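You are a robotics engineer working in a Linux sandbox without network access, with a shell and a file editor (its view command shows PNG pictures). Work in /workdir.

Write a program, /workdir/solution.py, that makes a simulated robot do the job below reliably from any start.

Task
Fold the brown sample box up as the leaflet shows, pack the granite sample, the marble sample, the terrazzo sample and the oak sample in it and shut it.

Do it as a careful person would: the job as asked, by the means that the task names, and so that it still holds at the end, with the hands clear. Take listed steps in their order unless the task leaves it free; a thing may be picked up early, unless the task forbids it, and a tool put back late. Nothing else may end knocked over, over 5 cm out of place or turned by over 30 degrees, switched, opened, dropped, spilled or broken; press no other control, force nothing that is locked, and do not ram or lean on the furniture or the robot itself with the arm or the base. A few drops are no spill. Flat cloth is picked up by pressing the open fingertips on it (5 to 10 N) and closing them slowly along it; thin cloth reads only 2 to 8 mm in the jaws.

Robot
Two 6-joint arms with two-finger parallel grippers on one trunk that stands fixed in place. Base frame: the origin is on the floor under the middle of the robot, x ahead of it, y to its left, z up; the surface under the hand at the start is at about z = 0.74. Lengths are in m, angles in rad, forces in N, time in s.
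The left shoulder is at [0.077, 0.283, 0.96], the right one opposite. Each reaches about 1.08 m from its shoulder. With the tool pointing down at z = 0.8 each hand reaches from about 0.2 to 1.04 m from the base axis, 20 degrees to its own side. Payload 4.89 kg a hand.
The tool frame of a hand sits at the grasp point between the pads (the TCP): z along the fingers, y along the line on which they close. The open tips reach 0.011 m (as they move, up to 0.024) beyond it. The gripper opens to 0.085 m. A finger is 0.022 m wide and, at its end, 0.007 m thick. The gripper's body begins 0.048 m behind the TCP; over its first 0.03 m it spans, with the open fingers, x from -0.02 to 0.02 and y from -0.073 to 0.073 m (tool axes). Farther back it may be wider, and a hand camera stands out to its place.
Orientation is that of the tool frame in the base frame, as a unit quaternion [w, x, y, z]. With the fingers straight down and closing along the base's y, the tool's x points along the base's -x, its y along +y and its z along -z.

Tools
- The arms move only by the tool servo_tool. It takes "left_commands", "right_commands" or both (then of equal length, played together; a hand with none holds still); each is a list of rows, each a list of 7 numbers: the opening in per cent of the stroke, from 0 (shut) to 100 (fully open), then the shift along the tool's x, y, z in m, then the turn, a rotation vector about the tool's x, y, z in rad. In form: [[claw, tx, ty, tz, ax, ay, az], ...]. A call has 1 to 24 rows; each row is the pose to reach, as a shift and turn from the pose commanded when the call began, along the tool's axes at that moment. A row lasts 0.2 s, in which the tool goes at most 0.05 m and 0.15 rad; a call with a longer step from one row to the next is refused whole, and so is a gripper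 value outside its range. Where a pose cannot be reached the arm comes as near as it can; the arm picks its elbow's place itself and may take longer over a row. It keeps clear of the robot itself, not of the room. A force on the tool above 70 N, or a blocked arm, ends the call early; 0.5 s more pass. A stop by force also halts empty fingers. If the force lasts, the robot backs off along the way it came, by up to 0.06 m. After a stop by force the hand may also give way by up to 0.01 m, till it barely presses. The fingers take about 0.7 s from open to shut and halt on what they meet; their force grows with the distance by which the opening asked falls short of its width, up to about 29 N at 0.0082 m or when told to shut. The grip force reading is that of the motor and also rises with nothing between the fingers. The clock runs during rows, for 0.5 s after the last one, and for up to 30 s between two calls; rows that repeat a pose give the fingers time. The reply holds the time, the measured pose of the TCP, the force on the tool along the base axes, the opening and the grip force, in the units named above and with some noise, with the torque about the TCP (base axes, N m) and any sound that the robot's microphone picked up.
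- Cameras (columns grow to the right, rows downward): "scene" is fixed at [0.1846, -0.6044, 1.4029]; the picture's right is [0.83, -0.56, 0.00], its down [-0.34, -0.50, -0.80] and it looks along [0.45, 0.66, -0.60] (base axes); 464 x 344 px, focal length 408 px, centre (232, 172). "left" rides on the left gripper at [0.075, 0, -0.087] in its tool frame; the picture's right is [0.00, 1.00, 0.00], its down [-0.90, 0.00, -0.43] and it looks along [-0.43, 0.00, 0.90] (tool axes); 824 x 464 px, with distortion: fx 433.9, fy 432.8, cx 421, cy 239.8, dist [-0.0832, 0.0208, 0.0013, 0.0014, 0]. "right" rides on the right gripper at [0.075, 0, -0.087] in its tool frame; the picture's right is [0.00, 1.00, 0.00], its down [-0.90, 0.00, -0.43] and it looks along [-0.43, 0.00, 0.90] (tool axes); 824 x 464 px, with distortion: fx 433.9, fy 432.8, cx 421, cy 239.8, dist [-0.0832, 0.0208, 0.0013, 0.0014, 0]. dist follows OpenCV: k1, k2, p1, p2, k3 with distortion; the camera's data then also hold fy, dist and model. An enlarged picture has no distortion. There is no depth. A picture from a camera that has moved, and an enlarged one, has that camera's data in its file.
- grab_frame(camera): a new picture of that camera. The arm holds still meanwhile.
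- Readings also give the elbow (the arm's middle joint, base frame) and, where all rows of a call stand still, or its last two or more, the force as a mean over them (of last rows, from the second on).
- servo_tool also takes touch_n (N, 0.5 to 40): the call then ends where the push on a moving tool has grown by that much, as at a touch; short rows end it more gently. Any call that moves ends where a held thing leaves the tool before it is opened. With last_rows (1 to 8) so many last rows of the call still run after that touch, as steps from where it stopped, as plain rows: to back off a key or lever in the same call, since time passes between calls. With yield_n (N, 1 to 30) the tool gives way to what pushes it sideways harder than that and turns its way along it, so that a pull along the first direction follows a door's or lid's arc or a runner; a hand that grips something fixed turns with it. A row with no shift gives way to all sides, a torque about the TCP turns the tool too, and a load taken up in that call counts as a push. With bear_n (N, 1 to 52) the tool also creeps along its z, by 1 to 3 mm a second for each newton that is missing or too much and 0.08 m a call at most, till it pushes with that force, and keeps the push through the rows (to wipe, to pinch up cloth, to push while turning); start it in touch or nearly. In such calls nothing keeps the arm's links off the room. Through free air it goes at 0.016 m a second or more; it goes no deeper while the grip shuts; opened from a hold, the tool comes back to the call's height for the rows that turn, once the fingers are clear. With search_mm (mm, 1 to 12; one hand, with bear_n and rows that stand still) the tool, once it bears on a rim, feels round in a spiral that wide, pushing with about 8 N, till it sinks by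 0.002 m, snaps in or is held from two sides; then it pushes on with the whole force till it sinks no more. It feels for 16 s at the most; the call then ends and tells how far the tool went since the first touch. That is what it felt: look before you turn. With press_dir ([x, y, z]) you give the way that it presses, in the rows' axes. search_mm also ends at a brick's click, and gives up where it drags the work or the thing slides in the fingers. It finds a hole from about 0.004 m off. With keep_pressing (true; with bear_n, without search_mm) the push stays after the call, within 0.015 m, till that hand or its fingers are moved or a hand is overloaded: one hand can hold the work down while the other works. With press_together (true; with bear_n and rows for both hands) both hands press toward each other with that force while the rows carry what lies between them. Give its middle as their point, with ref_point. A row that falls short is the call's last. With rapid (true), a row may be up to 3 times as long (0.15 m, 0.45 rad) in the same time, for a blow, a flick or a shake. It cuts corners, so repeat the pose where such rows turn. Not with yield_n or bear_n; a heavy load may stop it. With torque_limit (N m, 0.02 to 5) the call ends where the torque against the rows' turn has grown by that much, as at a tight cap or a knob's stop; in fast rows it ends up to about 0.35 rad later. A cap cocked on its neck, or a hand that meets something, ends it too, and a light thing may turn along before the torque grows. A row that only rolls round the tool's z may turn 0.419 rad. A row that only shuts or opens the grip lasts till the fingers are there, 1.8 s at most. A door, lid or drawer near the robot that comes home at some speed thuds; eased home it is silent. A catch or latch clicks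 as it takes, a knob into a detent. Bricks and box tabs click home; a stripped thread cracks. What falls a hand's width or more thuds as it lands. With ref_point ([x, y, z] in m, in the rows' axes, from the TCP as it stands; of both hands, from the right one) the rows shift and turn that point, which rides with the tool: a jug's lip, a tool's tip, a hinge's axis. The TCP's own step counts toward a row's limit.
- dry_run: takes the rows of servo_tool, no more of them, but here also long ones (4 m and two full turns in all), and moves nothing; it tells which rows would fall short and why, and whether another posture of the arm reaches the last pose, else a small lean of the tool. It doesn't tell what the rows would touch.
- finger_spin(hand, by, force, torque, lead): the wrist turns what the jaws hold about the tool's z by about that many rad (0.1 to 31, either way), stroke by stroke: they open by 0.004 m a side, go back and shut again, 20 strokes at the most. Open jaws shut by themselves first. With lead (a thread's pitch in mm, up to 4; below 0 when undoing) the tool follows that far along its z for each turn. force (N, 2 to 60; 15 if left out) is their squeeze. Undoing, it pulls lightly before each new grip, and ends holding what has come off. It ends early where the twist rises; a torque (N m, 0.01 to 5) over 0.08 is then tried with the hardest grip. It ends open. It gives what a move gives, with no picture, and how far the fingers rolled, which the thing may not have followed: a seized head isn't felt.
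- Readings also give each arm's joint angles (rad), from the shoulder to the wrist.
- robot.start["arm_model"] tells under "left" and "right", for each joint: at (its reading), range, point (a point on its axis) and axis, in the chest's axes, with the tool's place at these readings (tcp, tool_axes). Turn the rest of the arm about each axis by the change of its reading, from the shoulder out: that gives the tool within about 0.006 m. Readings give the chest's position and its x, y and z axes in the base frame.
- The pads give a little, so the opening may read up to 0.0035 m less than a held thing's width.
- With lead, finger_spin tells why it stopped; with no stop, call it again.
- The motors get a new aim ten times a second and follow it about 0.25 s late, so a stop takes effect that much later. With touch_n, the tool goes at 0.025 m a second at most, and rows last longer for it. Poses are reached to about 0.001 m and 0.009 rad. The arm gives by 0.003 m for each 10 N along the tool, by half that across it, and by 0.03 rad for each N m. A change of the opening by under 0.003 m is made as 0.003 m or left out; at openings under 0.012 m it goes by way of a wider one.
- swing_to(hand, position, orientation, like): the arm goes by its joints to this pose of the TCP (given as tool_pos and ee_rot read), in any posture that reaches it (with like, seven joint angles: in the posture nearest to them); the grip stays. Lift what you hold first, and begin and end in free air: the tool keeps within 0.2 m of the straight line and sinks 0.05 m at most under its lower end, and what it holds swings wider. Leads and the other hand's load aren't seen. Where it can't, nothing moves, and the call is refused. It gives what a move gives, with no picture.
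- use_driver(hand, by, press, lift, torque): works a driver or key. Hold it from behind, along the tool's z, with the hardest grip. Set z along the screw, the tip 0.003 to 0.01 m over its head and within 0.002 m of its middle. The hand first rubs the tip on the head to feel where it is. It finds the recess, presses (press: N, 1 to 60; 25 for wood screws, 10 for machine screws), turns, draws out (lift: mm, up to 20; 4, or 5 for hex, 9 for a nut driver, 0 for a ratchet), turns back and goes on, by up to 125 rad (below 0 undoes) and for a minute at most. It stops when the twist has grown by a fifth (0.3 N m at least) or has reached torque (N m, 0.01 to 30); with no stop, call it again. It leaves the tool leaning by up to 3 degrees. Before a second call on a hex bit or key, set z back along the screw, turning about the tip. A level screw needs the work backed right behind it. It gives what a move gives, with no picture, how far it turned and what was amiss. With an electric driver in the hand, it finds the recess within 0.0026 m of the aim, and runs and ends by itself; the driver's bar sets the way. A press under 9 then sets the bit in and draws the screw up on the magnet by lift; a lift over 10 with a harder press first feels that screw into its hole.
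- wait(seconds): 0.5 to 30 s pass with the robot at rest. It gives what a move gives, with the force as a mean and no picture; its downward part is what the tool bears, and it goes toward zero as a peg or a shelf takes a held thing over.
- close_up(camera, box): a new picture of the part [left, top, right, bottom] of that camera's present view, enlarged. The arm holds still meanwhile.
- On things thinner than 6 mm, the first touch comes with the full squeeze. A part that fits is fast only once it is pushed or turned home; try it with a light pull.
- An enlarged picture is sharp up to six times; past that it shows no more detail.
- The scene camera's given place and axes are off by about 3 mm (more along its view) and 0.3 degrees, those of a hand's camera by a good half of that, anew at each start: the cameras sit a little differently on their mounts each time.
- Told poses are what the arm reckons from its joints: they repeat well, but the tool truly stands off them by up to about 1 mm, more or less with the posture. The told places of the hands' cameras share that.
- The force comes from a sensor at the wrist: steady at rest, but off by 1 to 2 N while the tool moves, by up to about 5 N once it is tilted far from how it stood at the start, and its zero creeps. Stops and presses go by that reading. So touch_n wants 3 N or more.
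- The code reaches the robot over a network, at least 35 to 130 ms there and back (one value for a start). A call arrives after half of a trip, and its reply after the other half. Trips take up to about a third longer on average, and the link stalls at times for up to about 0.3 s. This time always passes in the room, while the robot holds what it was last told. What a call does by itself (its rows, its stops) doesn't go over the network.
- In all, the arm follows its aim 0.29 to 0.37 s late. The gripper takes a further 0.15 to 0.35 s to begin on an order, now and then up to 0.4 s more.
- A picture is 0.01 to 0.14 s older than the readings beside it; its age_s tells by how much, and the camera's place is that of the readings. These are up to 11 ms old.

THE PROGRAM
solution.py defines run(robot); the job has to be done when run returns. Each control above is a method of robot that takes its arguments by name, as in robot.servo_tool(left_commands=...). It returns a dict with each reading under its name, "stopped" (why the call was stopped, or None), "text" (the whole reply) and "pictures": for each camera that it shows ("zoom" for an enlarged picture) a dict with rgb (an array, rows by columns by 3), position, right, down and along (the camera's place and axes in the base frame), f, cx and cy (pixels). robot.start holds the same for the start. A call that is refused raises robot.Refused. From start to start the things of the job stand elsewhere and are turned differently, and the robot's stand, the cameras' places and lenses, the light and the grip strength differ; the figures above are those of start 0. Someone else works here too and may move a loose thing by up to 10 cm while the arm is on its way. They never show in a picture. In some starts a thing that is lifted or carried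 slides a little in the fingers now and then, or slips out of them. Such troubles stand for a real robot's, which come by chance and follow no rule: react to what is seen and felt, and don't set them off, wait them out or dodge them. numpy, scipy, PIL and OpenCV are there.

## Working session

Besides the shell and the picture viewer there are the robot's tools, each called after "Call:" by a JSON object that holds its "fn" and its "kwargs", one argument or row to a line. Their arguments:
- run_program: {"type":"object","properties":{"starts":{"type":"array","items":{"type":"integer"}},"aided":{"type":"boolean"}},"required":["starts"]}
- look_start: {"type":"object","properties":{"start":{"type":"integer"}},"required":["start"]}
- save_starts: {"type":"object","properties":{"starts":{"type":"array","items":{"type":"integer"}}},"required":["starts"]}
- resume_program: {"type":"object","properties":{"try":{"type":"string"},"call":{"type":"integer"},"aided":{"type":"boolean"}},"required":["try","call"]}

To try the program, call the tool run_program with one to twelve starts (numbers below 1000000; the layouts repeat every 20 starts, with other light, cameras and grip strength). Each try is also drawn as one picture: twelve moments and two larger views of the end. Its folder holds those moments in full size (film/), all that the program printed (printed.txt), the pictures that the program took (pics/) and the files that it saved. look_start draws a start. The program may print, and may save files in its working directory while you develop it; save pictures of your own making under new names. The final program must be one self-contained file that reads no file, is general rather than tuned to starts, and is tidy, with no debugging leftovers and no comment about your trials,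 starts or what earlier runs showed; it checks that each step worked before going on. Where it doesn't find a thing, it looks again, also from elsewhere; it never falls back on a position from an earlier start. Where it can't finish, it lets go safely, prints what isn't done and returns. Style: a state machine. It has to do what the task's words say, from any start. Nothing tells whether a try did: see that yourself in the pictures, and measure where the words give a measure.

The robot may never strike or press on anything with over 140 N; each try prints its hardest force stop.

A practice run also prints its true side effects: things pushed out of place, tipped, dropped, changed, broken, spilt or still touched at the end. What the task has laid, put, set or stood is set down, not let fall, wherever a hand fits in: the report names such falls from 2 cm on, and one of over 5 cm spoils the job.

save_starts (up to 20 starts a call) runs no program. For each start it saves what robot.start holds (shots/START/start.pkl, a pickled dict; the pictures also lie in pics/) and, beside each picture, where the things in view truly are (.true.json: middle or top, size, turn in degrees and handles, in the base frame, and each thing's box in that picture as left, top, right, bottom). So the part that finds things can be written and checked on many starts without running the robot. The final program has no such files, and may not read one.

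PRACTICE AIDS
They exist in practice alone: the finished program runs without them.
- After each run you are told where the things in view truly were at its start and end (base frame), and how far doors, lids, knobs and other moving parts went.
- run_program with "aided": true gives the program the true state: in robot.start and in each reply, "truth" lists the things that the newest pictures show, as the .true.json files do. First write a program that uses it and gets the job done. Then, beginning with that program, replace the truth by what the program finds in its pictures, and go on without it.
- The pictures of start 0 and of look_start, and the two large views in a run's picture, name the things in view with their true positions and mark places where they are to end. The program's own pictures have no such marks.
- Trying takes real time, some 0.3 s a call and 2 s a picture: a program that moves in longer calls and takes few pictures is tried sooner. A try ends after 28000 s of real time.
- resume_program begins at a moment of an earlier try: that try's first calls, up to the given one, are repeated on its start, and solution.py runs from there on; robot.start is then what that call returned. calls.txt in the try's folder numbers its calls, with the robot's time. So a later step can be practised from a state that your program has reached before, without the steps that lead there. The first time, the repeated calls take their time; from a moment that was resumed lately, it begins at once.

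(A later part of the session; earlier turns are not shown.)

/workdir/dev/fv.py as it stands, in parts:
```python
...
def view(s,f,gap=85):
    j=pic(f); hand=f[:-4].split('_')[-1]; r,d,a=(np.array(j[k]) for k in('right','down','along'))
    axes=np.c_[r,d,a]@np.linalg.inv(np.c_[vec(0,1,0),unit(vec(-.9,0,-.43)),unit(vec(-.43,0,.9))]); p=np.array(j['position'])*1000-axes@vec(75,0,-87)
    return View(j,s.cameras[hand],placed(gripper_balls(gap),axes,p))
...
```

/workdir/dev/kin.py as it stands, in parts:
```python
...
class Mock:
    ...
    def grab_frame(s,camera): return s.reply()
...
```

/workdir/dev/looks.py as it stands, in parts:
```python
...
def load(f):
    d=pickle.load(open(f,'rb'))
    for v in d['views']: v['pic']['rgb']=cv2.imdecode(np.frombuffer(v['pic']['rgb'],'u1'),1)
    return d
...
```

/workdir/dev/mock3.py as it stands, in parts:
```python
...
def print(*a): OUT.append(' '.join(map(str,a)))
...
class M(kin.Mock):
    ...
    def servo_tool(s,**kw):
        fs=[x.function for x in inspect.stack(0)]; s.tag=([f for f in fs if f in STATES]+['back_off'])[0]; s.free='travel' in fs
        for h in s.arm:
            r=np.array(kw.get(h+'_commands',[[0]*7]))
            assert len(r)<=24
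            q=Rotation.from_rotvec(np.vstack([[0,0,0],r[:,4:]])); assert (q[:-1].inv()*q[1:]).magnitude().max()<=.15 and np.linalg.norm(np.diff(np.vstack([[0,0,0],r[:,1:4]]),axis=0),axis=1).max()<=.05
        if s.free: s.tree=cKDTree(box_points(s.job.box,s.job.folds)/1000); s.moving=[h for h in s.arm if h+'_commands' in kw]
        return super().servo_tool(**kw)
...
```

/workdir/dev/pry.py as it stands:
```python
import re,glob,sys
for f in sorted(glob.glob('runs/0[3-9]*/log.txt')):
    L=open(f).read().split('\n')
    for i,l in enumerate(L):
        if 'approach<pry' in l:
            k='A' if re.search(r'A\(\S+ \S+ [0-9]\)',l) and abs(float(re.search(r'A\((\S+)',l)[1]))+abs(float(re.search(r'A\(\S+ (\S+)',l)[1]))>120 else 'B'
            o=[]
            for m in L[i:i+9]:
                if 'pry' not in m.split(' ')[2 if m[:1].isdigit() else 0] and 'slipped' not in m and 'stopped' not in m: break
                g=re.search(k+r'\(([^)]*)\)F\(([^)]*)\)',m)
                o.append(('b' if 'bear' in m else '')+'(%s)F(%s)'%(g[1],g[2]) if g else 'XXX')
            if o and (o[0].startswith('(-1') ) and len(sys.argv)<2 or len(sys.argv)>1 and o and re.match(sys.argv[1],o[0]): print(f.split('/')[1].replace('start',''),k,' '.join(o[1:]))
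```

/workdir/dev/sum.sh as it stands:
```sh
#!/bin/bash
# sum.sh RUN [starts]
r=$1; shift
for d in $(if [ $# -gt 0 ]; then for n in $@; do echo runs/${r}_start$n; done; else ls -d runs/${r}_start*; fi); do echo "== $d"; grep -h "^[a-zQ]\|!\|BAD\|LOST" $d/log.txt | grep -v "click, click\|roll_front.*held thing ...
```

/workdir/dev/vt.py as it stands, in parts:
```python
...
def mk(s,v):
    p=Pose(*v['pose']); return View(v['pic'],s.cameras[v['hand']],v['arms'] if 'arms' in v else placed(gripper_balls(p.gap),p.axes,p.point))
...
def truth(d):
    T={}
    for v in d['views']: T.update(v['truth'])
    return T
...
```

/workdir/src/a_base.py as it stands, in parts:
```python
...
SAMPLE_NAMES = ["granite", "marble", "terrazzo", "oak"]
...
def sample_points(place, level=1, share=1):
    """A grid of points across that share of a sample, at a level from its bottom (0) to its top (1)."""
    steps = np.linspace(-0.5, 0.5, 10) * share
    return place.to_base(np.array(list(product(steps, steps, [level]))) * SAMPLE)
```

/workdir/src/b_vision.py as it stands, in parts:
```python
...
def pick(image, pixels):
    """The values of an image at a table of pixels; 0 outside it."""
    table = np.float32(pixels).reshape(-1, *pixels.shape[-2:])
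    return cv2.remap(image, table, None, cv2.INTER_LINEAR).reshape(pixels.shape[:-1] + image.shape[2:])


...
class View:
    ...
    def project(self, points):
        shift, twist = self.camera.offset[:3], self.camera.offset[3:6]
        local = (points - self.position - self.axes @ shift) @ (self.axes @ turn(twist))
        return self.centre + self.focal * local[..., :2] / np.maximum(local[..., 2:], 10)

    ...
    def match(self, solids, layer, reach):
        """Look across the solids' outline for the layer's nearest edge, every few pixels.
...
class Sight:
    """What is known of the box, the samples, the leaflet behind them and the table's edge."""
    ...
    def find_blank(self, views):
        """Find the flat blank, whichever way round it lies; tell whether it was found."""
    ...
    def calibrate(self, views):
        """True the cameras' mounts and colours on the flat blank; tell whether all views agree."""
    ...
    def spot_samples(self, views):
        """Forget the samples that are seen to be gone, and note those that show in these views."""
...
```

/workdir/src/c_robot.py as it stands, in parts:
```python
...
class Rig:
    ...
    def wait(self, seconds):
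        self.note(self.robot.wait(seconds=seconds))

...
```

Call:
{"fn": "run_program", "kwargs": {
  "starts": [233,253,242,246,241],
  "aided": true
}}

```text
start 233: the program ran to its end; ended at 371 s after 182 calls; force stops 0; side effects: none; picture: runs/061_start233/film.png
truly, at the start (base frame, m): brown sample box middle [0.445, -0.104, 0.741], turned -15.0 degrees; granite sample middle [0.381, 0.316, 0.75], turned -129.0 degrees; brown sample box inside top [0.446, -0.103, 0.743], turned -15.0 degrees; marble sample middle [0.67, 0.317, 0.75], turned 123.0 degrees; terrazzo sample middle [0.695, -0.446, 0.75], turned -169.0 degrees; oak sample middle [0.63, -0.218, 0.75], turned 149.0 degrees; brown sample box lid flap middle [0.529, 0.203, 0.741], turned to 0.0 degrees (shut 90.0, open 0.0); brown sample box right front ear middle [0.528, -0.243, 0.741], turned to -0.0 degrees (shut 90.0, open 0.0); brown sample box right lid wing middle [0.606, 0.081, 0.741], turned to 0.0 degrees (shut 90.0, open 0.0); brown sample box lid middle [0.502, 0.105, 0.741], turned to 0.0 degrees (shut 90.0, open 0.0); brown sample box inner wall middle [0.402, -0.265, 0.741], turned to -0.0 degrees (shut 90.0, open 0.0); brown sample box wall top middle [0.409, -0.238, 0.741], turned to -0.0 degrees (shut 90.0, open 0.0); brown sample box front wall middle [0.416, -0.212, 0.741], turned to -0.0 degrees (shut 90.0, open 0.0); brown sample box right side middle [0.557, -0.135, 0.741], turned to 0.0 degrees (shut 90.0, open 0.0); brown sample box left lid wing middle [0.401, 0.136, 0.741], turned to 0.0 degrees (shut 90.0, open 0.0); leaflet middle [0.827, -0.121, 0.873], turned -87.0 degrees
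truly, at the end (base frame, m): brown sample box middle [0.441, -0.105, 0.741], turned -16.0 degrees; granite sample middle [0.381, 0.316, 0.75], turned -129.0 degrees; brown sample box inside top [0.441, -0.103, 0.743], turned -16.0 degrees; marble sample middle [0.67, 0.317, 0.75], turned 123.0 degrees; terrazzo sample middle [0.695, -0.446, 0.75], turned -169.0 degrees; oak sample middle [0.63, -0.218, 0.75], turned 149.0 degrees; brown sample box inner wall middle [0.405, -0.235, 0.803], turned to 25.0 degrees (shut 90.0, open 0.0); brown sample box wall top middle [0.408, -0.225, 0.778], turned to 1.4 degrees (shut 90.0, open 0.0); brown sample box left front ear middle [0.352, -0.167, 0.772], turned to 88.6 degrees (shut 90.0, open 0.0); brown sample box left back ear middle [0.395, -0.006, 0.772], turned to 89.1 degrees (shut 90.0, open 0.0); brown sample box front wall middle [0.413, -0.206, 0.759], turned to 43.9 degrees (shut 90.0, open 0.0); brown sample box right front ear middle [0.483, -0.204, 0.771], turned to 89.1 degrees (shut 90.0, open 0.0); brown sample box right back ear middle [0.53, -0.043, 0.771], turned to 88.2 degrees (shut 90.0, open 0.0); brown sample box back wall middle [0.471, 0.002, 0.742], turned to 0.3 degrees (shut 90.0, open 0.0); brown sample box left side middle [0.347, -0.079, 0.765], turned to 76.2 degrees (shut 90.0, open 0.0); brown sample box left lid wing middle [0.398, 0.136, 0.742], turned to 0.0 degrees (shut 90.0, open 0.0)
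truly, parts that move: brown sample box lid flap turns from 90 (shut) to 0 (open) degrees: 0 at the start, 0 to 0 on the way, 0 at the end; brown sample box right front ear turns from 90 (shut) to 0 (open) degrees: -0 at the start, -1.9 to 152.2 on the way, 89.1 at the end; brown sample box right lid wing turns from 90 (shut) to 0 (open) degrees: 0 at the start, 0 to 0 on the way, 0 at the end; brown sample box lid turns from 90 (shut) to 0 (open) degrees: 0 at the start, -0.2 to 0 on the way, -0.2 at the end; brown sample box inner wall turns from 90 (shut) to 0 (open) degrees: -0 at the start, -0 to 55.2 on the way, 25 at the end; brown sample box wall top turns from 90 (shut) to 0 (open) degrees: -0 at the start, -0 to 13.8 on the way, 1.4 at the end; brown sample box front wall turns from 90 (shut) to 0 (open) degrees: -0 at the start, -0.3 to 82.3 on the way, 43.9 at the end; brown sample box right side turns from 90 (shut) to 0 (open) degrees: 0 at the start, 0 to 135.3 on the way, 79.2 at the end
snags 0 end t 370.3 Ls=76 Rfe=89 Lfe=89 Rbe=88 Lbe=89 F=44 I=25

start 253: the program ran to its end; ended at 374 s after 176 calls; force stops 0; side effects: none; picture: runs/061_start253/film.png
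truly, at the start (base frame, m): brown sample box middle [0.445, -0.104, 0.741], turned -15.0 degrees; granite sample middle [0.381, 0.316, 0.75], turned -129.0 degrees; brown sample box inside top [0.446, -0.103, 0.743], turned -15.0 degrees; marble sample middle [0.67, 0.317, 0.75], turned 123.0 degrees; terrazzo sample middle [0.695, -0.446, 0.75], turned -169.0 degrees; oak sample middle [0.63, -0.218, 0.75], turned 149.0 degrees; brown sample box lid flap middle [0.529, 0.203, 0.741], turned to 0.0 degrees (shut 90.0, open 0.0); brown sample box right lid wing middle [0.606, 0.08, 0.741], turned to 0.0 degrees (shut 90.0, open 0.0); brown sample box right front ear middle [0.528, -0.243, 0.741], turned to -0.0 degrees (shut 90.0, open 0.0); brown sample box right side middle [0.557, -0.135, 0.741], turned to 0.0 degrees (shut 90.0, open 0.0); brown sample box front wall middle [0.416, -0.212, 0.741], turned to -0.0 degrees (shut 90.0, open 0.0); brown sample box wall top middle [0.409, -0.239, 0.741], turned to -0.0 degrees (shut 90.0, open 0.0); brown sample box inner wall middle [0.401, -0.265, 0.741], turned to -0.0 degrees (shut 90.0, open 0.0); brown sample box lid middle [0.502, 0.105, 0.741], turned to 0.0 degrees (shut 90.0, open 0.0); brown sample box right back ear middle [0.586, -0.028, 0.741], turned to 0.0 degrees (shut 90.0, open 0.0); brown sample box back wall middle [0.475, 0.003, 0.741], turned to -0.0 degrees (shut 90.0, open 0.0)
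truly, at the end (base frame, m): brown sample box middle [0.444, -0.106, 0.741], turned -16.0 degrees; granite sample middle [0.381, 0.316, 0.75], turned -129.0 degrees; brown sample box inside top [0.445, -0.104, 0.743], turned -16.0 degrees; marble sample middle [0.67, 0.317, 0.75], turned 123.0 degrees; terrazzo sample middle [0.695, -0.446, 0.75], turned -169.0 degrees; oak sample middle [0.63, -0.218, 0.75], turned 149.0 degrees; brown sample box inner wall middle [0.407, -0.236, 0.802], turned to 25.8 degrees (shut 90.0, open 0.0); brown sample box wall top middle [0.41, -0.226, 0.777], turned to 1.3 degrees (shut 90.0, open 0.0); brown sample box left back ear middle [0.4, -0.006, 0.771], turned to 89.5 degrees (shut 90.0, open 0.0); brown sample box left front ear middle [0.356, -0.168, 0.772], turned to 88.9 degrees (shut 90.0, open 0.0); brown sample box front wall middle [0.416, -0.206, 0.758], turned to 42.9 degrees (shut 90.0, open 0.0); brown sample box right front ear middle [0.487, -0.204, 0.771], turned to 89.6 degrees (shut 90.0, open 0.0); brown sample box right back ear middle [0.534, -0.043, 0.771], turned to 88.0 degrees (shut 90.0, open 0.0); brown sample box back wall middle [0.474, 0.001, 0.742], turned to 0.3 degrees (shut 90.0, open 0.0); brown sample box left side middle [0.351, -0.079, 0.766], turned to 77.4 degrees (shut 90.0, open 0.0); brown sample box left lid wing middle [0.402, 0.135, 0.742], turned to 0.0 degrees (shut 90.0, open 0.0)
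truly, parts that move: brown sample box lid flap turns from 90 (shut) to 0 (open) degrees: 0 at the start, 0 to 0 on the way, 0 at the end; brown sample box right lid wing turns from 90 (shut) to 0 (open) degrees: 0 at the start, 0 to 0 on the way, 0 at the end; brown sample box right front ear turns from 90 (shut) to 0 (open) degrees: -0 at the start, -0 to 152.8 on the way, 89.6 at the end; brown sample box right side turns from 90 (shut) to 0 (open) degrees: 0 at the start, 0 to 134.1 on the way, 78.5 at the end; brown sample box front wall turns from 90 (shut) to 0 (open) degrees: -0 at the start, -0.3 to 80.3 on the way, 42.9 at the end; brown sample box wall top turns from 90 (shut) to 0 (open) degrees: -0 at the start, -0 to 13.3 on the way, 1.3 at the end; brown sample box inner wall turns from 90 (shut) to 0 (open) degrees: -0 at the start, -0 to 56.3 on the way, 25.8 at the end; brown sample box lid turns from 90 (shut) to 0 (open) degrees: 0 at the start, -0.3 to 0 on the way, -0.2 at the end
snags 0 end t 374.0 Ls=77 Rfe=90 Lfe=89 Rbe=88 Lbe=90 F=43 I=26

start 242: the program ran to its end; ended at 392 s after 199 calls; force stops 0; side effects: none; picture: runs/061_start242/film.png
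truly, at the start (base frame, m): brown sample box middle [0.639, 0.069, 0.741], turned -7.0 degrees; granite sample middle [0.89, 0.255, 0.75], turned 39.0 degrees; brown sample box inside top [0.64, 0.071, 0.743], turned -7.0 degrees; marble sample middle [0.704, 0.469, 0.75], turned -118.0 degrees; terrazzo sample middle [0.87, -0.113, 0.75], turned -143.0 degrees; oak sample middle [0.733, -0.385, 0.75], turned -162.0 degrees; brown sample box lid flap middle [0.679, 0.386, 0.741], turned to 0.0 degrees (shut 90.0, open 0.0); brown sample box lid middle [0.666, 0.285, 0.741], turned to 0.0 degrees (shut 90.0, open 0.0); brown sample box left lid wing middle [0.561, 0.301, 0.741], turned to 0.0 degrees (shut 90.0, open 0.0); brown sample box right lid wing middle [0.772, 0.275, 0.741], turned to 0.0 degrees (shut 90.0, open 0.0); brown sample box inner wall middle [0.619, -0.096, 0.741], turned to 0.0 degrees (shut 90.0, open 0.0); brown sample box wall top middle [0.622, -0.069, 0.741], turned to -0.0 degrees (shut 90.0, open 0.0); brown sample box left front ear middle [0.51, -0.028, 0.741], turned to -0.0 degrees (shut 90.0, open 0.0); brown sample box front wall middle [0.626, -0.041, 0.741], turned to -0.0 degrees (shut 90.0, open 0.0); brown sample box back wall middle [0.653, 0.18, 0.741], turned to -0.0 degrees (shut 90.0, open 0.0); brown sample box left back ear middle [0.538, 0.193, 0.741], turned to 0.0 degrees (shut 90.0, open 0.0)
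truly, at the end (base frame, m): brown sample box middle [0.656, 0.068, 0.741], turned -7.0 degrees; granite sample middle [0.89, 0.255, 0.75], turned 39.0 degrees; brown sample box inside top [0.656, 0.07, 0.743], turned -7.0 degrees; marble sample middle [0.704, 0.469, 0.75], turned -118.0 degrees; terrazzo sample middle [0.87, -0.113, 0.75], turned -143.0 degrees; oak sample middle [0.733, -0.385, 0.75], turned -162.0 degrees; brown sample box inner wall middle [0.64, -0.067, 0.802], turned to 26.6 degrees (shut 90.0, open 0.0); brown sample box wall top middle [0.641, -0.056, 0.777], turned to 1.3 degrees (shut 90.0, open 0.0); brown sample box left front ear middle [0.578, -0.006, 0.772], turned to 89.6 degrees (shut 90.0, open 0.0); brown sample box left back ear middle [0.597, 0.16, 0.771], turned to 89.2 degrees (shut 90.0, open 0.0); brown sample box front wall middle [0.643, -0.036, 0.758], turned to 41.9 degrees (shut 90.0, open 0.0); brown sample box right front ear middle [0.713, -0.023, 0.771], turned to 89.3 degrees (shut 90.0, open 0.0); brown sample box right back ear middle [0.735, 0.143, 0.771], turned to 89.8 degrees (shut 90.0, open 0.0); brown sample box back wall middle [0.669, 0.179, 0.742], turned to 0.3 degrees (shut 90.0, open 0.0); brown sample box left side middle [0.56, 0.08, 0.766], turned to 77.8 degrees (shut 90.0, open 0.0); brown sample box lid middle [0.682, 0.284, 0.742], turned to -0.3 degrees (shut 90.0, open 0.0)
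truly, parts that move: brown sample box lid flap turns from 90 (shut) to 0 (open) degrees: 0 at the start, 0 to 0 on the way, 0 at the end; brown sample box lid turns from 90 (shut) to 0 (open) degrees: 0 at the start, -0.3 to 0 on the way, -0.3 at the end; brown sample box left lid wing turns from 90 (shut) to 0 (open) degrees: 0 at the start, 0 to 0 on the way, 0 at the end; brown sample box right lid wing turns from 90 (shut) to 0 (open) degrees: 0 at the start, 0 to 0 on the way, 0 at the end; brown sample box inner wall turns from 90 (shut) to 0 (open) degrees: 0 at the start, 0 to 58.2 on the way, 26.6 at the end; brown sample box wall top turns from 90 (shut) to 0 (open) degrees: -0 at the start, -0 to 13.5 on the way, 1.3 at the end; brown sample box left front ear turns from 90 (shut) to 0 (open) degrees: -0 at the start, -0.1 to 153 on the way, 89.6 at the end; brown sample box front wall turns from 90 (shut) to 0 (open) degrees: -0 at the start, -0.2 to 78.9 on the way, 41.9 at the end
snags 0 end t 391.6 Ls=78 Rfe=89 Lfe=90 Rbe=90 Lbe=89 F=42 I=27

start 246: the program ran to its end; ended at 379 s after 176 calls; force stops 0; side effects: none; picture: runs/061_start246/film.png
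truly, at the start (base frame, m): brown sample box middle [0.562, 0.185, 0.741], turned 141.0 degrees; granite sample middle [0.683, 0.487, 0.75], turned -27.0 degrees; brown sample box inside top [0.56, 0.183, 0.743], turned 141.0 degrees; marble sample middle [0.77, 0.336, 0.75], turned 165.0 degrees; terrazzo sample middle [0.867, -0.32, 0.75], turned -26.0 degrees; oak sample middle [0.59, -0.308, 0.75], turned 62.0 degrees; brown sample box left lid wing middle [0.504, -0.053, 0.741], turned to 0.0 degrees (shut 90.0, open 0.0); brown sample box inner wall middle [0.667, 0.314, 0.741], turned to -0.0 degrees (shut 90.0, open 0.0); brown sample box right front ear middle [0.543, 0.345, 0.741], turned to -0.0 degrees (shut 90.0, open 0.0); brown sample box left back ear middle [0.581, 0.026, 0.741], turned to 0.0 degrees (shut 90.0, open 0.0); brown sample box wall top middle [0.65, 0.292, 0.741], turned to -0.0 degrees (shut 90.0, open 0.0); brown sample box front wall middle [0.632, 0.271, 0.741], turned to -0.0 degrees (shut 90.0, open 0.0); brown sample box left side middle [0.651, 0.111, 0.741], turned to -0.0 degrees (shut 90.0, open 0.0); brown sample box lid middle [0.424, 0.017, 0.741], turned to -0.0 degrees (shut 90.0, open 0.0); brown sample box right side middle [0.472, 0.258, 0.741], turned to 0.0 degrees (shut 90.0, open 0.0); brown sample box left front ear middle [0.723, 0.198, 0.741], turned to -0.0 degrees (shut 90.0, open 0.0)
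truly, at the end (base frame, m): brown sample box middle [0.562, 0.186, 0.741], turned 141.0 degrees; granite sample middle [0.683, 0.487, 0.75], turned -27.0 degrees; brown sample box inside top [0.561, 0.184, 0.743], turned 141.0 degrees; marble sample middle [0.77, 0.336, 0.75], turned 165.0 degrees; terrazzo sample middle [0.867, -0.32, 0.75], turned -26.0 degrees; oak sample middle [0.59, -0.308, 0.75], turned 62.0 degrees; brown sample box inner wall middle [0.647, 0.291, 0.803], turned to 24.3 degrees (shut 90.0, open 0.0); brown sample box wall top middle [0.64, 0.283, 0.778], turned to 1.3 degrees (shut 90.0, open 0.0); brown sample box right front ear middle [0.562, 0.294, 0.771], turned to 88.5 degrees (shut 90.0, open 0.0); brown sample box right back ear middle [0.455, 0.164, 0.771], turned to 88.0 degrees (shut 90.0, open 0.0); brown sample box front wall middle [0.628, 0.267, 0.759], turned to 43.7 degrees (shut 90.0, open 0.0); brown sample box left front ear middle [0.668, 0.208, 0.771], turned to 88.7 degrees (shut 90.0, open 0.0); brown sample box left back ear middle [0.564, 0.077, 0.771], turned to 89.6 degrees (shut 90.0, open 0.0); brown sample box back wall middle [0.492, 0.099, 0.742], turned to 0.3 degrees (shut 90.0, open 0.0); brown sample box right side middle [0.487, 0.246, 0.766], turned to 78.5 degrees (shut 90.0, open 0.0); brown sample box right lid wing middle [0.341, 0.081, 0.742], turned to -0.0 degrees (shut 90.0, open 0.0)
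truly, parts that move: brown sample box left lid wing turns from 90 (shut) to 0 (open) degrees: 0 at the start, 0 to 0 on the way, 0 at the end; brown sample box inner wall turns from 90 (shut) to 0 (open) degrees: -0 at the start, -0 to 53.6 on the way, 24.3 at the end; brown sample box right front ear turns from 90 (shut) to 0 (open) degrees: -0 at the start, -0 to 150.9 on the way, 88.5 at the end; brown sample box left back ear turns from 90 (shut) to 0 (open) degrees: 0 at the start, -0.3 to 152.3 on the way, 89.6 at the end; brown sample box wall top turns from 90 (shut) to 0 (open) degrees: -0 at the start, -0.4 to 14.5 on the way, 1.3 at the end; brown sample box front wall turns from 90 (shut) to 0 (open) degrees: -0 at the start, -0.2 to 81.7 on the way, 43.7 at the end; brown sample box left side turns from 90 (shut) to 0 (open) degrees: -0 at the start, -0 to 133.7 on the way, 78.2 at the end; brown sample box lid turns from 90 (shut) to 0 (open) degrees: -0 at the start, -0.3 to -0 on the way, -0.2 at the end
snags 0 end t 378.5 Rs=78 Rfe=88 Lfe=89 Rbe=88 Lbe=90 F=44 I=24

start 241: the program ran to its end; ended at 361 s after 177 calls; force stops 0; side effects: none; picture: runs/061_start241/film.png
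truly, at the start (base frame, m): brown sample box middle [0.496, 0.032, 0.741], turned -19.0 degrees; granite sample middle [0.506, 0.425, 0.75], turned 98.0 degrees; brown sample box inside top [0.496, 0.034, 0.743], turned -19.0 degrees; marble sample middle [0.755, 0.33, 0.75], turned 178.0 degrees; terrazzo sample middle [0.578, -0.289, 0.75], turned -79.0 degrees; oak sample middle [0.593, -0.39, 0.75], turned -126.0 degrees; brown sample box right front ear middle [0.569, -0.112, 0.741], turned to -0.0 degrees (shut 90.0, open 0.0); brown sample box lid flap middle [0.598, 0.334, 0.741], turned to 0.0 degrees (shut 90.0, open 0.0); brown sample box inner wall middle [0.442, -0.126, 0.741], turned to 0.0 degrees (shut 90.0, open 0.0); brown sample box wall top middle [0.451, -0.1, 0.741], turned to -0.0 degrees (shut 90.0, open 0.0); brown sample box front wall middle [0.46, -0.073, 0.741], turned to -0.0 degrees (shut 90.0, open 0.0); brown sample box right lid wing middle [0.667, 0.207, 0.741], turned to 0.0 degrees (shut 90.0, open 0.0); brown sample box lid middle [0.565, 0.238, 0.741], turned to 0.0 degrees (shut 90.0, open 0.0); brown sample box right side middle [0.606, -0.005, 0.741], turned to 0.0 degrees (shut 90.0, open 0.0); brown sample box left lid wing middle [0.466, 0.275, 0.741], turned to 0.0 degrees (shut 90.0, open 0.0); leaflet middle [0.892, -0.039, 0.873], turned -75.0 degrees
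truly, at the end (base frame, m): brown sample box middle [0.492, 0.034, 0.741], turned -19.0 degrees; granite sample middle [0.506, 0.425, 0.75], turned 98.0 degrees; brown sample box inside top [0.493, 0.035, 0.743], turned -19.0 degrees; marble sample middle [0.755, 0.33, 0.75], turned 178.0 degrees; terrazzo sample middle [0.578, -0.289, 0.75], turned -79.0 degrees; oak sample middle [0.593, -0.39, 0.75], turned -126.0 degrees; brown sample box inner wall middle [0.449, -0.094, 0.803], turned to 26.1 degrees (shut 90.0, open 0.0); brown sample box wall top middle [0.452, -0.085, 0.778], turned to 1.4 degrees (shut 90.0, open 0.0); brown sample box left front ear middle [0.4, -0.023, 0.772], turned to 90.4 degrees (shut 90.0, open 0.0); brown sample box left back ear middle [0.452, 0.135, 0.772], turned to 90.1 degrees (shut 90.0, open 0.0); brown sample box front wall middle [0.458, -0.065, 0.759], turned to 43.5 degrees (shut 90.0, open 0.0); brown sample box right front ear middle [0.529, -0.068, 0.771], turned to 87.9 degrees (shut 90.0, open 0.0); brown sample box right back ear middle [0.585, 0.092, 0.771], turned to 86.5 degrees (shut 90.0, open 0.0); brown sample box left side middle [0.4, 0.065, 0.765], turned to 76.2 degrees (shut 90.0, open 0.0); brown sample box back wall middle [0.528, 0.139, 0.742], turned to 0.3 degrees (shut 90.0, open 0.0); brown sample box lid middle [0.562, 0.239, 0.742], turned to -0.4 degrees (shut 90.0, open 0.0)
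truly, parts that move: brown sample box right front ear turns from 90 (shut) to 0 (open) degrees: -0 at the start, -1.9 to 150.4 on the way, 87.9 at the end; brown sample box lid flap turns from 90 (shut) to 0 (open) degrees: 0 at the start, 0 to 0 on the way, 0 at the end; brown sample box inner wall turns from 90 (shut) to 0 (open) degrees: 0 at the start, 0 to 57.3 on the way, 26.1 at the end; brown sample box wall top turns from 90 (shut) to 0 (open) degrees: -0 at the start, -0 to 13.9 on the way, 1.4 at the end; brown sample box front wall turns from 90 (shut) to 0 (open) degrees: -0 at the start, -0.3 to 81.6 on the way, 43.5 at the end; brown sample box right lid wing turns from 90 (shut) to 0 (open) degrees: 0 at the start, 0 to 0 on the way, 0 at the end; brown sample box lid turns from 90 (shut) to 0 (open) degrees: 0 at the start, -0.4 to 0.1 on the way, -0.4 at the end; brown sample box right side turns from 90 (shut) to 0 (open) degrees: 0 at the start, 0 to 135.3 on the way, 79.2 at the end
snags 0 end t 360.9 Ls=76 Rfe=88 Lfe=90 Rbe=86 Lbe=90 F=44 I=26
```

```bash
cd /workdir; dev/sum.sh 061 | cut -c1-200; python3 dev/pry.py '.' | grep '^057_233\|^057_222\|^061' | cut -c1-250; grep -a "make_room" runs/061_start242/log.txt | cut -c1-120
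```

```text
== runs/061_start233
not packed: granite, marble, terrazzo, oak
== runs/061_start241
  see013 look q[96 93] box(491 35 -18.6) e[-1.9  1.9  0.3] siF=79 siN=77(+1) feN=88(-3) feF=89(+1) beF=93(+6) BAD beN=88(-2)
not packed: granite, marble, terrazzo, oak
== runs/061_start242
not packed: granite, marble, terrazzo, oak
== runs/061_start246
not packed: granite, marble, terrazzo, oak
== runs/061_start253
not packed: granite, marble, terrazzo, oak
057_222 A (156 -30 0)F(-0 -1 3) b(156 -30 0)F(-1 -1 5) (151 -31 0)F(19 3 0) (147 -31 18)F(19 1 2) (143 -31 27)F(17 -0 5) (132 -31 40)F(14 -1 10)
057_222 A (-156 -30 -0)F(1 0 3) (-152 -30 0)F(-21 -2 8) b(-152 -30 0)F(-24 -0 8) (-149 -30 16)F(-22 0 1) (-144 -30 27)F(-20 -3 7) (-128 -30 37)F(-6 -0 2)
057_222 A (-0 -207 0)F(-1 -1 3) (0 -200 0)F(-1 -19 6) b(0 -200 0)F(0 -24 6) (0 -196 18)F(1 -23 4) (0 -191 29)F(-1 -22 10) (1 -175 42)F(-2 -11 11)
057_233 A (157 -30 0)F(-1 0 4) (153 -30 1)F(23 -1 0) (149 -30 20)F(22 -1 3) (144 -30 28)F(19 -2 7) (133 -30 41)F(15 -4 13)
057_233 B (-157 55 0)F(-2 1 6) b(-157 55 0)F(-2 1 6) b(-157 55 0)F(-2 1 4) (-149 55 1)F(-17 -0 6) b(-149 55 1)F(-22 -2 8) (-145 56 17)F(-19 3 0) (-140 56 26)F(-19 3 5) (-128 56 40)F(-17 5 15)
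057_233 A (0 -205 0)F(-2 -1 5) XXX
057_233 A (15 -206 0)F(-2 -1 7) b(15 -206 0)F(-2 0 2) b(15 -206 0)F(-2 -0 5) (14 -201 0)F(-2 -27 8) b(14 -201 0)F(-4 -24 8) (15 -198 18)F(-1 -23 4) (15 -193 28)F(-2 -24 10) (15 -175 37)F(0 -6 2)
061_233 A (156 -30 0)F(1 0 3) b(156 -30 0)F(-1 1 4) (153 -29 1)F(23 -1 1) (148 -30 20)F(22 -2 3) (143 -30 29)F(20 -2 7) (132 -30 41)F(16 -4 13)
061_233 B (-157 55 1)F(-1 0 3) b(-157 55 1)F(-3 1 6) b(-157 55 1)F(-2 1 4) (-150 55 1)F(-18 2 8) b(-150 55 1)F(-24 1 9) (-146 56 16)F(-19 2 -0) (-141 56 26)F(-21 3 6) (-128 56 40)F(-18 6 16)
061_233 A (-0 -206 0)F(-1 -1 2) b(-0 -206 0)F(-2 -2 6) b(-0 -206 0)F(-2 -2 6) b(-0 -206 0)F(1 -0 2) b(-0 -206 0)F(-1 -0 6) (0 -201 1)F(1 -29 8) b(0 -201 1)F(-1 -23 7) (-0 -198 19)F(0 -21 4)
061_241 A (157 -30 0)F(1 -0 3) b(157 -30 0)F(2 -0 3) (154 -30 1)F(25 1 1) b(153 -30 1)F(21 -0 1) (149 -31 20)F(19 -1 2) (144 -30 29)F(18 -2 6) (133 -30 40)F(14 -2 12)
061_241 B (-157 30 0)F(-2 2 4) (-149 29 1)F(-15 -2 10) b(-149 29 1)F(-22 1 12) b(-149 29 1)F(-25 2 12) (-146 29 16)F(-22 1 0) (-140 30 26)F(-24 2 7) (-127 30 41)F(-20 3 19)
061_241 A (1 -206 0)F(0 -2 4) (0 -202 1)F(0 -28 10) b(0 -202 1)F(-2 -25 10) (0 -198 18)F(3 -24 5) (0 -193 28)F(1 -24 10) (0 -176 43)F(-3 -14 17)
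061_242 A (157 -30 1)F(1 1 3) b(157 -30 1)F(1 0 5) (152 -30 1)F(21 4 -0) (148 -30 20)F(20 1 2) (144 -30 27)F(20 1 5) (132 -30 40)F(15 -1 11)
061_242 B (-156 30 1)F(-2 -1 4) (-151 30 0)F(-23 0 11) b(-151 30 0)F(-23 0 10) b(-151 30 0)F(-26 2 11) (-147 31 16)F(-24 2 1) (-142 31 28)F(-22 3 7) (-128 31 42)F(-15 3 14)
061_242 A (-0 -207 1)F(1 -0 5) (-0 -201 1)F(-1 -21 9) b(-0 -201 1)F(-2 -24 10) (-0 -197 18)F(-1 -23 5) (0 -192 29)F(-3 -23 10) (0 -175 44)F(-3 -12 16)
061_246 A (156 -30 0)F(1 -0 3) b(156 -30 0)F(1 -1 5) (152 -30 0)F(23 0 -1) (147 -30 19)F(20 0 2) (142 -30 28)F(17 1 5) (131 -30 40)F(14 1 10)
061_246 A (-157 -30 0)F(-2 1 5) (-151 -30 0)F(-22 -2 10) b(-151 -30 0)F(-25 -2 10) (-147 -30 17)F(-22 -2 3) (-142 -30 28)F(-21 -1 8) (-129 -30 41)F(-15 -1 14)
061_246 A (0 -206 0)F(1 -1 4) (0 -201 0)F(1 -16 0) b(-0 -201 1)F(0 -21 1) (0 -196 22)F(-2 -18 5) (1 -191 31)F(-1 -17 8) (0 -175 43)F(-1 -10 12)
061_253 A (157 -29 -1)F(-1 -1 1) b(157 -29 -1)F(-2 -0 4) (153 -30 0)F(23 0 -0) (148 -30 19)F(21 -3 4) (144 -30 27)F(19 -4 7) (133 -30 39)F(16 -3 13)
061_253 B (-156 55 1)F(-1 0 4) (-150 56 1)F(-17 0 9) b(-150 56 1)F(-27 -2 11) (-146 56 14)F(-21 3 -0) (-141 57 25)F(-22 5 6) (-129 57 39)F(-18 6 15)
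061_253 A (-0 -207 -0)F(1 -0 2) b(-0 -207 -0)F(-2 -0 5) (-0 -201 -0)F(-1 -25 7) (0 -197 18)F(-0 -26 6) (0 -193 27)F(-2 -24 10) (0 -177 42)F(-4 -14 17)
62 t106 pin<make_room A(-0 70 8)F(-2 -1 9) Rs=78 |-0 -1
66 t111 make_room A(19 73 8)F(-6 -2 13) Rs=78 |16 4
68 t114 unpin<make_room A(19 73 14)F(-1 0 -0) Rs=78 |16 4
```

```bash
cd /workdir; python3 - <<'EOF'
import re,glob,json,numpy as np
T0={n:{t['name'].split()[0]:np.array(t['centre'][:2])*1000 for f in glob.glob('shots/%d/pics/*.true.json'%n) for t in json.load(open(f))['things'] if t['name'].endswith('sample')} for n in range(20)}
ni=nr=0; gaps=[]
for f in sorted(glob.glob('runs/0[3-9]*/log.txt')):
    n=int(f.split('start')[1].split('/')[0])%20; L=open(f).read().split('\n'); nr+=1
    for l in L:
        m=re.match(r'  inspect (\w+) was \((\S+) (\S+) \S+\) (LOST|\((\S+) (\S+))',l)
        if m:
            ni+=1
            if m[4]=='LOST' or m[1] in T0[n] and np.hypot(*(T0[n][m[1]]-[float(m[5]),float(m[6])]))>6: print(f,l)
        if 'carry' in l and '!' in l and 'stopped in row' in l and 'touch' not in l: print(f,l[:40],l[l.index('!'):][:130])
print(nr,ni)
EOF
grep -a "set_down" runs/057_start*/log.txt | sed 's/.*set_down<carry//' | awk '{print $3}' | cut -d')' -f1 | sort -n | uniq -c; grep -a "set_down" runs/057_start221/log.txt | cut -c1-250
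```

```text
runs/036_start117/log.txt   inspect marble was (889 -468 -18) (890 -468 -19) e(264 -507 -36)
runs/038_start122/log.txt   inspect marble was (889 255 37) (891 255 39) e(187 -214 -23)
runs/047_start175/log.txt   inspect granite was (776 369 29) (775 370 29) e(132 -46 32)
runs/047_start176/log.txt   inspect granite was (677 248 41) (678 250 39) e(69 -89 42)
runs/047_start186/log.txt   inspect marble was (867 -319 -26) (867 -320 -26) e(273 -534 13)
runs/057_start236/log.txt   inspect granite was (677 248 40) (678 248 39) e(138 248 33)
runs/057_start237/log.txt   inspect marble was (886 -472 -19) (890 -469 -19) e(262 -509 -34)
100 190
      1 -1
      3 0
     12 1
      9 2
      9 3
      3 4
      5 5
      1 7
      3 10
      2 11
344 t667 set_down<carry B(0 36 10)F(-0 0 -0)g48.0 Rs=90 Ls=90 Rfe=90 Lfe=90 Rbe=88 Lbe=88 F=89 T=93 I=86 B=39 |-1 -1
368 t700 set_down<carry B(-0 -32 2)F(-0 0 0)g48.0 Rs=90 Ls=90 Rfe=90 Lfe=90 Rbe=88 Lbe=88 F=89 T=93 I=86 B=39 |-1 -1
386 t726 set_down<carry A(54 1 1)F(-0 -1 3)g60.1 Rs=90 Ls=90 Rfe=90 Lfe=90 Rbe=88 Lbe=88 F=89 T=93 I=86 B=39 |-1 -1
405 t753 set_down<carry A(-53 1 -1)F(0 0 2)g60.1 Rs=90 Ls=90 Rfe=90 Lfe=90 Rbe=88 Lbe=88 F=89 T=93 I=86 B=39 |-1 -1
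```

```bash
cd /workdir; grep -a -B4 -A1 "set_down<carry .([^)]* \(7\|10\|11\))" runs/057_start*/log.txt | sed 's/runs.057_start//; s/log.txt//; s/Rs=.*|//' | cut -c1-200 | head -60; sed -n 340,346p runs/057_start221/calls.txt
```

```text
221/-340 t655 approach<take_sample B(-123 376 1)F(-1 -0 -1)g66.0 Lfe=90 Rbe=88 Lbe=88 F=89 T=93 B=40 Lid=22 Fl=62 Rw=62 Lw=62 |-1 -1
221/-341 t657 set_gap<take_sample B(-123 376 0)F(-0 -0 -0)g48.0 Lfe=90 Rbe=88 Lbe=88 F=89 T=93 B=40 Lid=22 Fl=62 Rw=62 Lw=62 |-1 -1
221/-342 t662 carry<pack B(-80 38 79)F(-0 -0 -2)g48.0 Ls=90 Lfe=90 Rbe=88 Lbe=88 F=89 T=93 I=86 B=40 Lid=22 Lw=62 |-1 -1
221/-343 t664 carry<pack B(1 36 67)F(1 -0 -2)g48.0 -1 -1
221/:344 t667 set_down<carry B(0 36 10)F(-0 0 -0)g48.0 -1 -1
221/-345 t669 set_gap<carry B(-0 36 10)F(-0 0 1)g56.4 -1 -1
--
223/-339 t692 approach<take_sample B(142 338 -0)F(-1 0 -0)g66.4 -1 0
223/-340 t695 set_gap<take_sample B(142 338 0)F(0 -0 -0)g48.0 -1 0
223/-341 t701 carry<pack B(1 36 80)F(1 -0 -2)g48.0 -1 0
223/-342 t702 carry<pack B(2 36 68)F(0 -0 -1)g48.0 -1 0
223/:343 t705 set_down<carry B(0 36 11)F(-0 -0 2)g48.0 -0 1
223/-344 t707 set_gap<carry B(0 36 11)F(-0 0 1)g56.4 -0 1
--
227/-342 t696 approach<take_sample B(311 285 -0)F(-1 1 2)g66.3 -2 0
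227/-343 t698 set_gap<take_sample B(311 284 -0)F(0 0 -0)g48.0 -2 0
227/-344 t703 carry<pack B(-1 36 69)F(-1 -1 -2)g48.0 -2 0
227/-345 t704 carry<pack B(-0 37 69)F(-1 -1 -2)g48.0 -2 0
227/:346 t707 set_down<carry B(-0 36 11)F(2 -0 2)g48.0 -2 0
227/-347 t709 set_gap<carry B(-0 36 11)F(1 1 2)g56.6 -2 0
--
231/-358 t743 approach<take_sample B(218 311 -1)F(0 -0 2)g66.4 -0 1
231/-359 t745 set_gap<take_sample B(218 312 -1)F(-0 0 0)g48.1 -0 1
231/-360 t750 carry<pack B(25 -24 80)F(-0 -0 -3)g48.1 -0 1
231/-361 t752 carry<pack B(-2 -33 69)F(-0 0 -1)g48.1 -0 1
231/:362 t755 set_down<carry B(0 -33 7)F(1 -1 2)g48.1 -0 1
231/-363 t757 set_gap<carry B(0 -33 7)F(-0 -1 1)g56.3 -0 1
--
233/-390 t739 approach<take_sample B(110 470 2)F(0 2 1)g66.4 Rfe=90 Lfe=90 Rbe=88 F=89 T=93 I=86 B=41 Lid=24 Fl=62 Rw=62 |1 -0
233/-391 t741 set_gap<take_sample B(109 470 1)F(-0 -0 0)g48.0 Rfe=90 Lfe=90 Rbe=88 F=89 T=93 I=86 B=41 Lid=24 Fl=62 Rw=62 |1 -0
233/-392 t747 carry<pack B(-191 155 82)F(-0 -1 -2)g48.0 Ls=90 Lfe=90 Rbe=88 Lbe=89 T=93 B=41 Lid=24 Fl=62 Rw=62 Lw=62 |1 -0
233/-393 t750 carry<pack B(-1 -33 68)F(0 -1 -1)g48.0 1 -0
233/:394 t753 set_down<carry B(-0 -33 10)F(-0 -1 2)g48.0 1 -0
233/-395 t755 set_gap<carry B(-0 -33 10)F(-1 0 2)g56.4 1 -0
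--
234/-355 t682 take_sample<carry A(339 -228 31)F(-0 0 1)g66.4 Ls=90 Lfe=90 Rbe=88 F=89 T=93 B=40 Lid=23 Fl=62 Rw=62 Lw=62 |-0 -2
234/-356 t684 approach<take_sample A(339 -228 1)F(-0 0 1)g66.4 Ls=90 Lfe=90 Rbe=88 F=89 T=93 B=40 Lid=23 Fl=62 Rw=62 Lw=62 |-0 -2
234/-357 t686 set_gap<take_sample A(339 -228 1)F(0 -0 0)g48.0 Ls=90 Lfe=90 Rbe=88 F=89 T=93 B=40 Lid=23 Fl=62 Rw=62 Lw=62 |-0 -2
234/-358 t691 carry<pack A(-1 -34 67)F(-0 -0 -1)g48.0 -0 -2
234/:359 t694 set_down<carry A(0 -34 10)F(-0 0 1)g48.0 -0 -2
234/-360 t696 set_gap<carry A(-1 -33 10)F(0 0 1)g56.4 -0 -2
340 654.7 s servo_tool
341 656.6 s servo_tool
342 662.1 s servo_tool
343 664.0 s servo_tool
344 667.3 s servo_tool
345 669.2 s servo_tool
346 670.4 s servo_tool
```

```bash
cd /workdir; cat > solution.py <<'EOF'
def run(robot):
    for c in ("left","right"):
        r=robot.grab_frame(camera=c)
        print(c,r["left_tool_pos"],[(t["name"],t["centre"],t.get("tilt")) for t in r["truth"] if t["name"].endswith("sample")])
    r=robot.wait(seconds=1); print(r["left_contact_force"])
    robot.servo_tool(left_commands=[[68,0,0,0,0,0,0]]*4)
    r=robot.wait(seconds=1); print(r["left_contact_force"])
    r=robot.grab_frame(camera="left")
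    print([(t["name"],t["centre"],t.get("tilt")) for t in r["truth"] if t["name"].endswith("sample")])
EOF
```

```text
(no output)
```

Call:
{"fn": "resume_program", "kwargs": {
  "try": "057_start221",
  "call": 344,
  "aided": true
}}

```text
start 221: the program crashed; ended at 667 s after 1 calls; force stops 0; side effects: sb box flap is still touched; sb granite is still touched; picture: runs/062_start221/film.png
truly, at the start (base frame, m): brown sample box middle [0.496, 0.032, 0.741], turned -19.0 degrees; granite sample middle [0.506, 0.425, 0.75], turned 98.0 degrees; brown sample box inside top [0.496, 0.034, 0.743], turned -19.0 degrees; marble sample middle [0.755, 0.33, 0.75], turned 178.0 degrees; terrazzo sample middle [0.578, -0.289, 0.75], turned -79.0 degrees; oak sample middle [0.593, -0.39, 0.75], turned -126.0 degrees; brown sample box lid flap middle [0.598, 0.334, 0.741], turned to 0.0 degrees (shut 90.0, open 0.0); brown sample box lid middle [0.565, 0.238, 0.741], turned to 0.0 degrees (shut 90.0, open 0.0); brown sample box right front ear middle [0.569, -0.112, 0.741], turned to -0.0 degrees (shut 90.0, open 0.0); brown sample box right lid wing middle [0.667, 0.207, 0.741], turned to 0.0 degrees (shut 90.0, open 0.0); brown sample box left lid wing middle [0.466, 0.275, 0.741], turned to 0.0 degrees (shut 90.0, open 0.0); brown sample box inner wall middle [0.442, -0.126, 0.741], turned to 0.0 degrees (shut 90.0, open 0.0); brown sample box wall top middle [0.451, -0.1, 0.741], turned to -0.0 degrees (shut 90.0, open 0.0); brown sample box right side middle [0.606, -0.005, 0.741], turned to 0.0 degrees (shut 90.0, open 0.0); brown sample box front wall middle [0.46, -0.073, 0.741], turned to -0.0 degrees (shut 90.0, open 0.0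); brown sample box back wall middle [0.531, 0.137, 0.741], turned to -0.0 degrees (shut 90.0, open 0.0)
truly, at the end (base frame, m): brown sample box middle [0.507, 0.032, 0.741], turned -18.0 degrees; granite sample middle [0.519, 0.067, 0.753], turned 162.0 degrees; brown sample box inside top [0.507, 0.033, 0.743], turned -18.0 degrees; marble sample middle [0.755, 0.33, 0.75], turned 178.0 degrees; terrazzo sample middle [0.578, -0.289, 0.75], turned -79.0 degrees; oak sample middle [0.593, -0.39, 0.75], turned -126.0 degrees; brown sample box back wall middle [0.539, 0.132, 0.757], turned to 39.2 degrees (shut 90.0, open 0.0); brown sample box right back ear middle [0.594, 0.092, 0.766], turned to 88.0 degrees (shut 90.0, open 0.0); brown sample box left back ear middle [0.472, 0.131, 0.766], turned to 88.2 degrees (shut 90.0, open 0.0); brown sample box right side middle [0.594, 0.003, 0.766], turned to 89.6 degrees (shut 90.0, open 0.0); brown sample box left side middle [0.42, 0.06, 0.766], turned to 89.7 degrees (shut 90.0, open 0.0); brown sample box inner wall middle [0.482, -0.044, 0.766], turned to 86.0 degrees (shut 90.0, open 0.0); brown sample box wall top middle [0.481, -0.048, 0.79], turned to 93.2 degrees (shut 90.0, open 0.0); brown sample box front wall middle [0.48, -0.051, 0.766], turned to 89.4 degrees (shut 90.0, open 0.0); brown sample box lid middle [0.557, 0.188, 0.844], turned to 22.0 degrees (shut 90.0, open 0.0); brown sample box right lid wing middle [0.644, 0.146, 0.855], turned to 61.9 degrees (shut 90.0, open 0.0)
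truly, parts that move: brown sample box lid flap turns from 90 (shut) to 0 (open) degrees: 0 at the start, 0 to 107.1 on the way, 62 at the end; brown sample box lid turns from 90 (shut) to 0 (open) degrees: 0 at the start, -0.9 to 46.5 on the way, 22 at the end; brown sample box right front ear turns from 90 (shut) to 0 (open) degrees: -0 at the start, -0 to 154.7 on the way, 89.6 at the end; brown sample box right lid wing turns from 90 (shut) to 0 (open) degrees: 0 at the start, -0.1 to 107.3 on the way, 61.9 at the end; brown sample box left lid wing turns from 90 (shut) to 0 (open) degrees: 0 at the start, -0.6 to 107.5 on the way, 62.1 at the end; brown sample box inner wall turns from 90 (shut) to 0 (open) degrees: 0 at the start, 0 to 122.1 on the way, 86 at the end; brown sample box wall top turns from 90 (shut) to 0 (open) degrees: -0 at the start, -0 to 95 on the way, 93.2 at the end; brown sample box right side turns from 90 (shut) to 0 (open) degrees: 0 at the start, 0 to 132.6 on the way, 89.6 at the end
Traceback (most recent call last):
  File "solution.py", line 4, in run
    print(c,r["left_tool_pos"],[(t["name"],t["centre"],t.get("tilt")) for t in r["truth"] if t["name"].endswith("sample")])
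            ~^^^^^^^^^^^^^^^^^
KeyError: 'left_tool_pos'
```

```bash
cd /workdir; cat > dev/nm.py <<'EOF'
import sys; sys.argv=sys.argv[:1]; sys.path.insert(0,'/workdir/dev')
from vt import *
def job(run):
    S=Sight(R); D=[looks.load('runs/%s/look%03d.pkl'%(run,k)) for k in(1,2)]
    a,b=[[mk(S,v) for v in d['views']] for d in D] if 0 else (None,None)
    a=[mk(S,v) for v in D[0]['views']]; b=[mk(S,v) for v in D[1]['views']]
    S.find_blank(a); S.calibrate(b); T={**truth(D[0]),**truth(D[1])}; out=[]
    ns=Sight.name_sample
    def name(view,place):
        px=view.project(sample_points(place,share=.7)); n=ns(view,place)
        t=[k for k,t in T.items() if k.endswith('sample') and np.hypot(t['centre'][0]*1000-place.x,t['centre'][1]*1000-place.y)<15]
        if t:
            r,w,l=pick(view.red,px),pick(view.warm,px),pick(view.light,px)
            out.append((run,t[0].split()[0],n,np.median(r),np.median(w),l.mean(),l.std(),r.std(),w.std(),view.camera.gain,np.linalg.norm(view.position-place.origin)))
        return n
    S.name_sample=name; S.spot_samples(a+b); return out
runs=[f.split('/')[1] for f in sorted(glob.glob('runs/0[3-9]*/look002.pkl')) if looks.load(f)['kind']=='calibrate']
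with Pool(2) as p: O=sum(p.map(job,runs),[])
pickle.dump(O,open('/tmp/nm.pkl','wb'))
for n in SAMPLE_NAMES:
    X=np.array([o[3:] for o in O if o[1]==n]); np.set_printoptions(precision=2)
    print(n,len(X),'min',X.min(0),'med',np.median(X,0),'max',X.max(0))
for o in O:
    if o[1]!=o[2]: print(o[:3],np.array(o[3:]))
EOF
export OMP_NUM_THREADS=1 OPENBLAS_NUM_THREADS=1; time python3 dev/nm.py
```

```text
granite 79 min [ -0.03  -0.07  -1.26   0.12   0.     0.     0.91 450.97] med [  0.01   0.01  -0.27   0.22   0.01   0.01   1.   560.38] max [  0.05   0.07   0.28   1.85   0.02   0.02   1.43 699.64]
marble 79 min [ -0.03  -0.09  -0.12   0.     0.     0.     0.91 454.45] med [ -0.01  -0.     0.38   0.06   0.     0.     1.01 587.98] max [  0.01   0.06   0.73   1.6    0.01   0.02   1.27 736.52]
terrazzo 79 min [ -0.02  -0.06  -0.13   0.02   0.01   0.02   0.91 474.19] med [  0.19   0.23   0.18   0.04   0.02   0.03   0.97 565.26] max [  0.21   0.26   0.62   1.4    0.05   0.07   1.43 695.86]
oak 79 min [  0.04   0.35  -0.6    0.07   0.01   0.01   0.91 440.11] med [  0.07   0.45  -0.09   0.09   0.02   0.01   0.97 529.48] max [  0.1    0.54   0.1    1.28   0.02   0.13   1.29 695.06]
('031_start10', 'marble', 'granite') [ -0.     0.01   0.16   0.47   0.01   0.01   0.91 566.8 ]
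('036_start116', 'marble', 'granite') [ -0.01   0.01   0.06   0.45   0.     0.01   0.93 736.52]
('036_start117', 'marble', 'granite') [  0.01   0.    -0.12   1.6    0.     0.     0.95 587.98]
('038_start132', 'marble', 'granite') [ -0.03  -0.03   0.35   1.01   0.01   0.01   1.07 699.45]
('047_start175', 'marble', 'granite') [ -0.01   0.01   0.28   0.58   0.     0.     1.01 566.27]
('047_start176', 'marble', 'granite') [ -0.     0.01   0.08   0.29   0.     0.     0.94 734.51]
('047_start186', 'terrazzo', 'marble') [  0.05   0.07   0.46   0.06   0.04   0.03   0.91 684.88]
('057_start236', 'marble', 'granite') [ -0.    -0.     0.16   0.27   0.     0.01   0.96 733.71]
('061_start246', 'terrazzo', 'marble') [ -0.02  -0.06   0.62   0.02   0.01   0.03   0.95 686.9 ]
real	5m34.728s
user	10m42.914s
sys	0m10.829s
```

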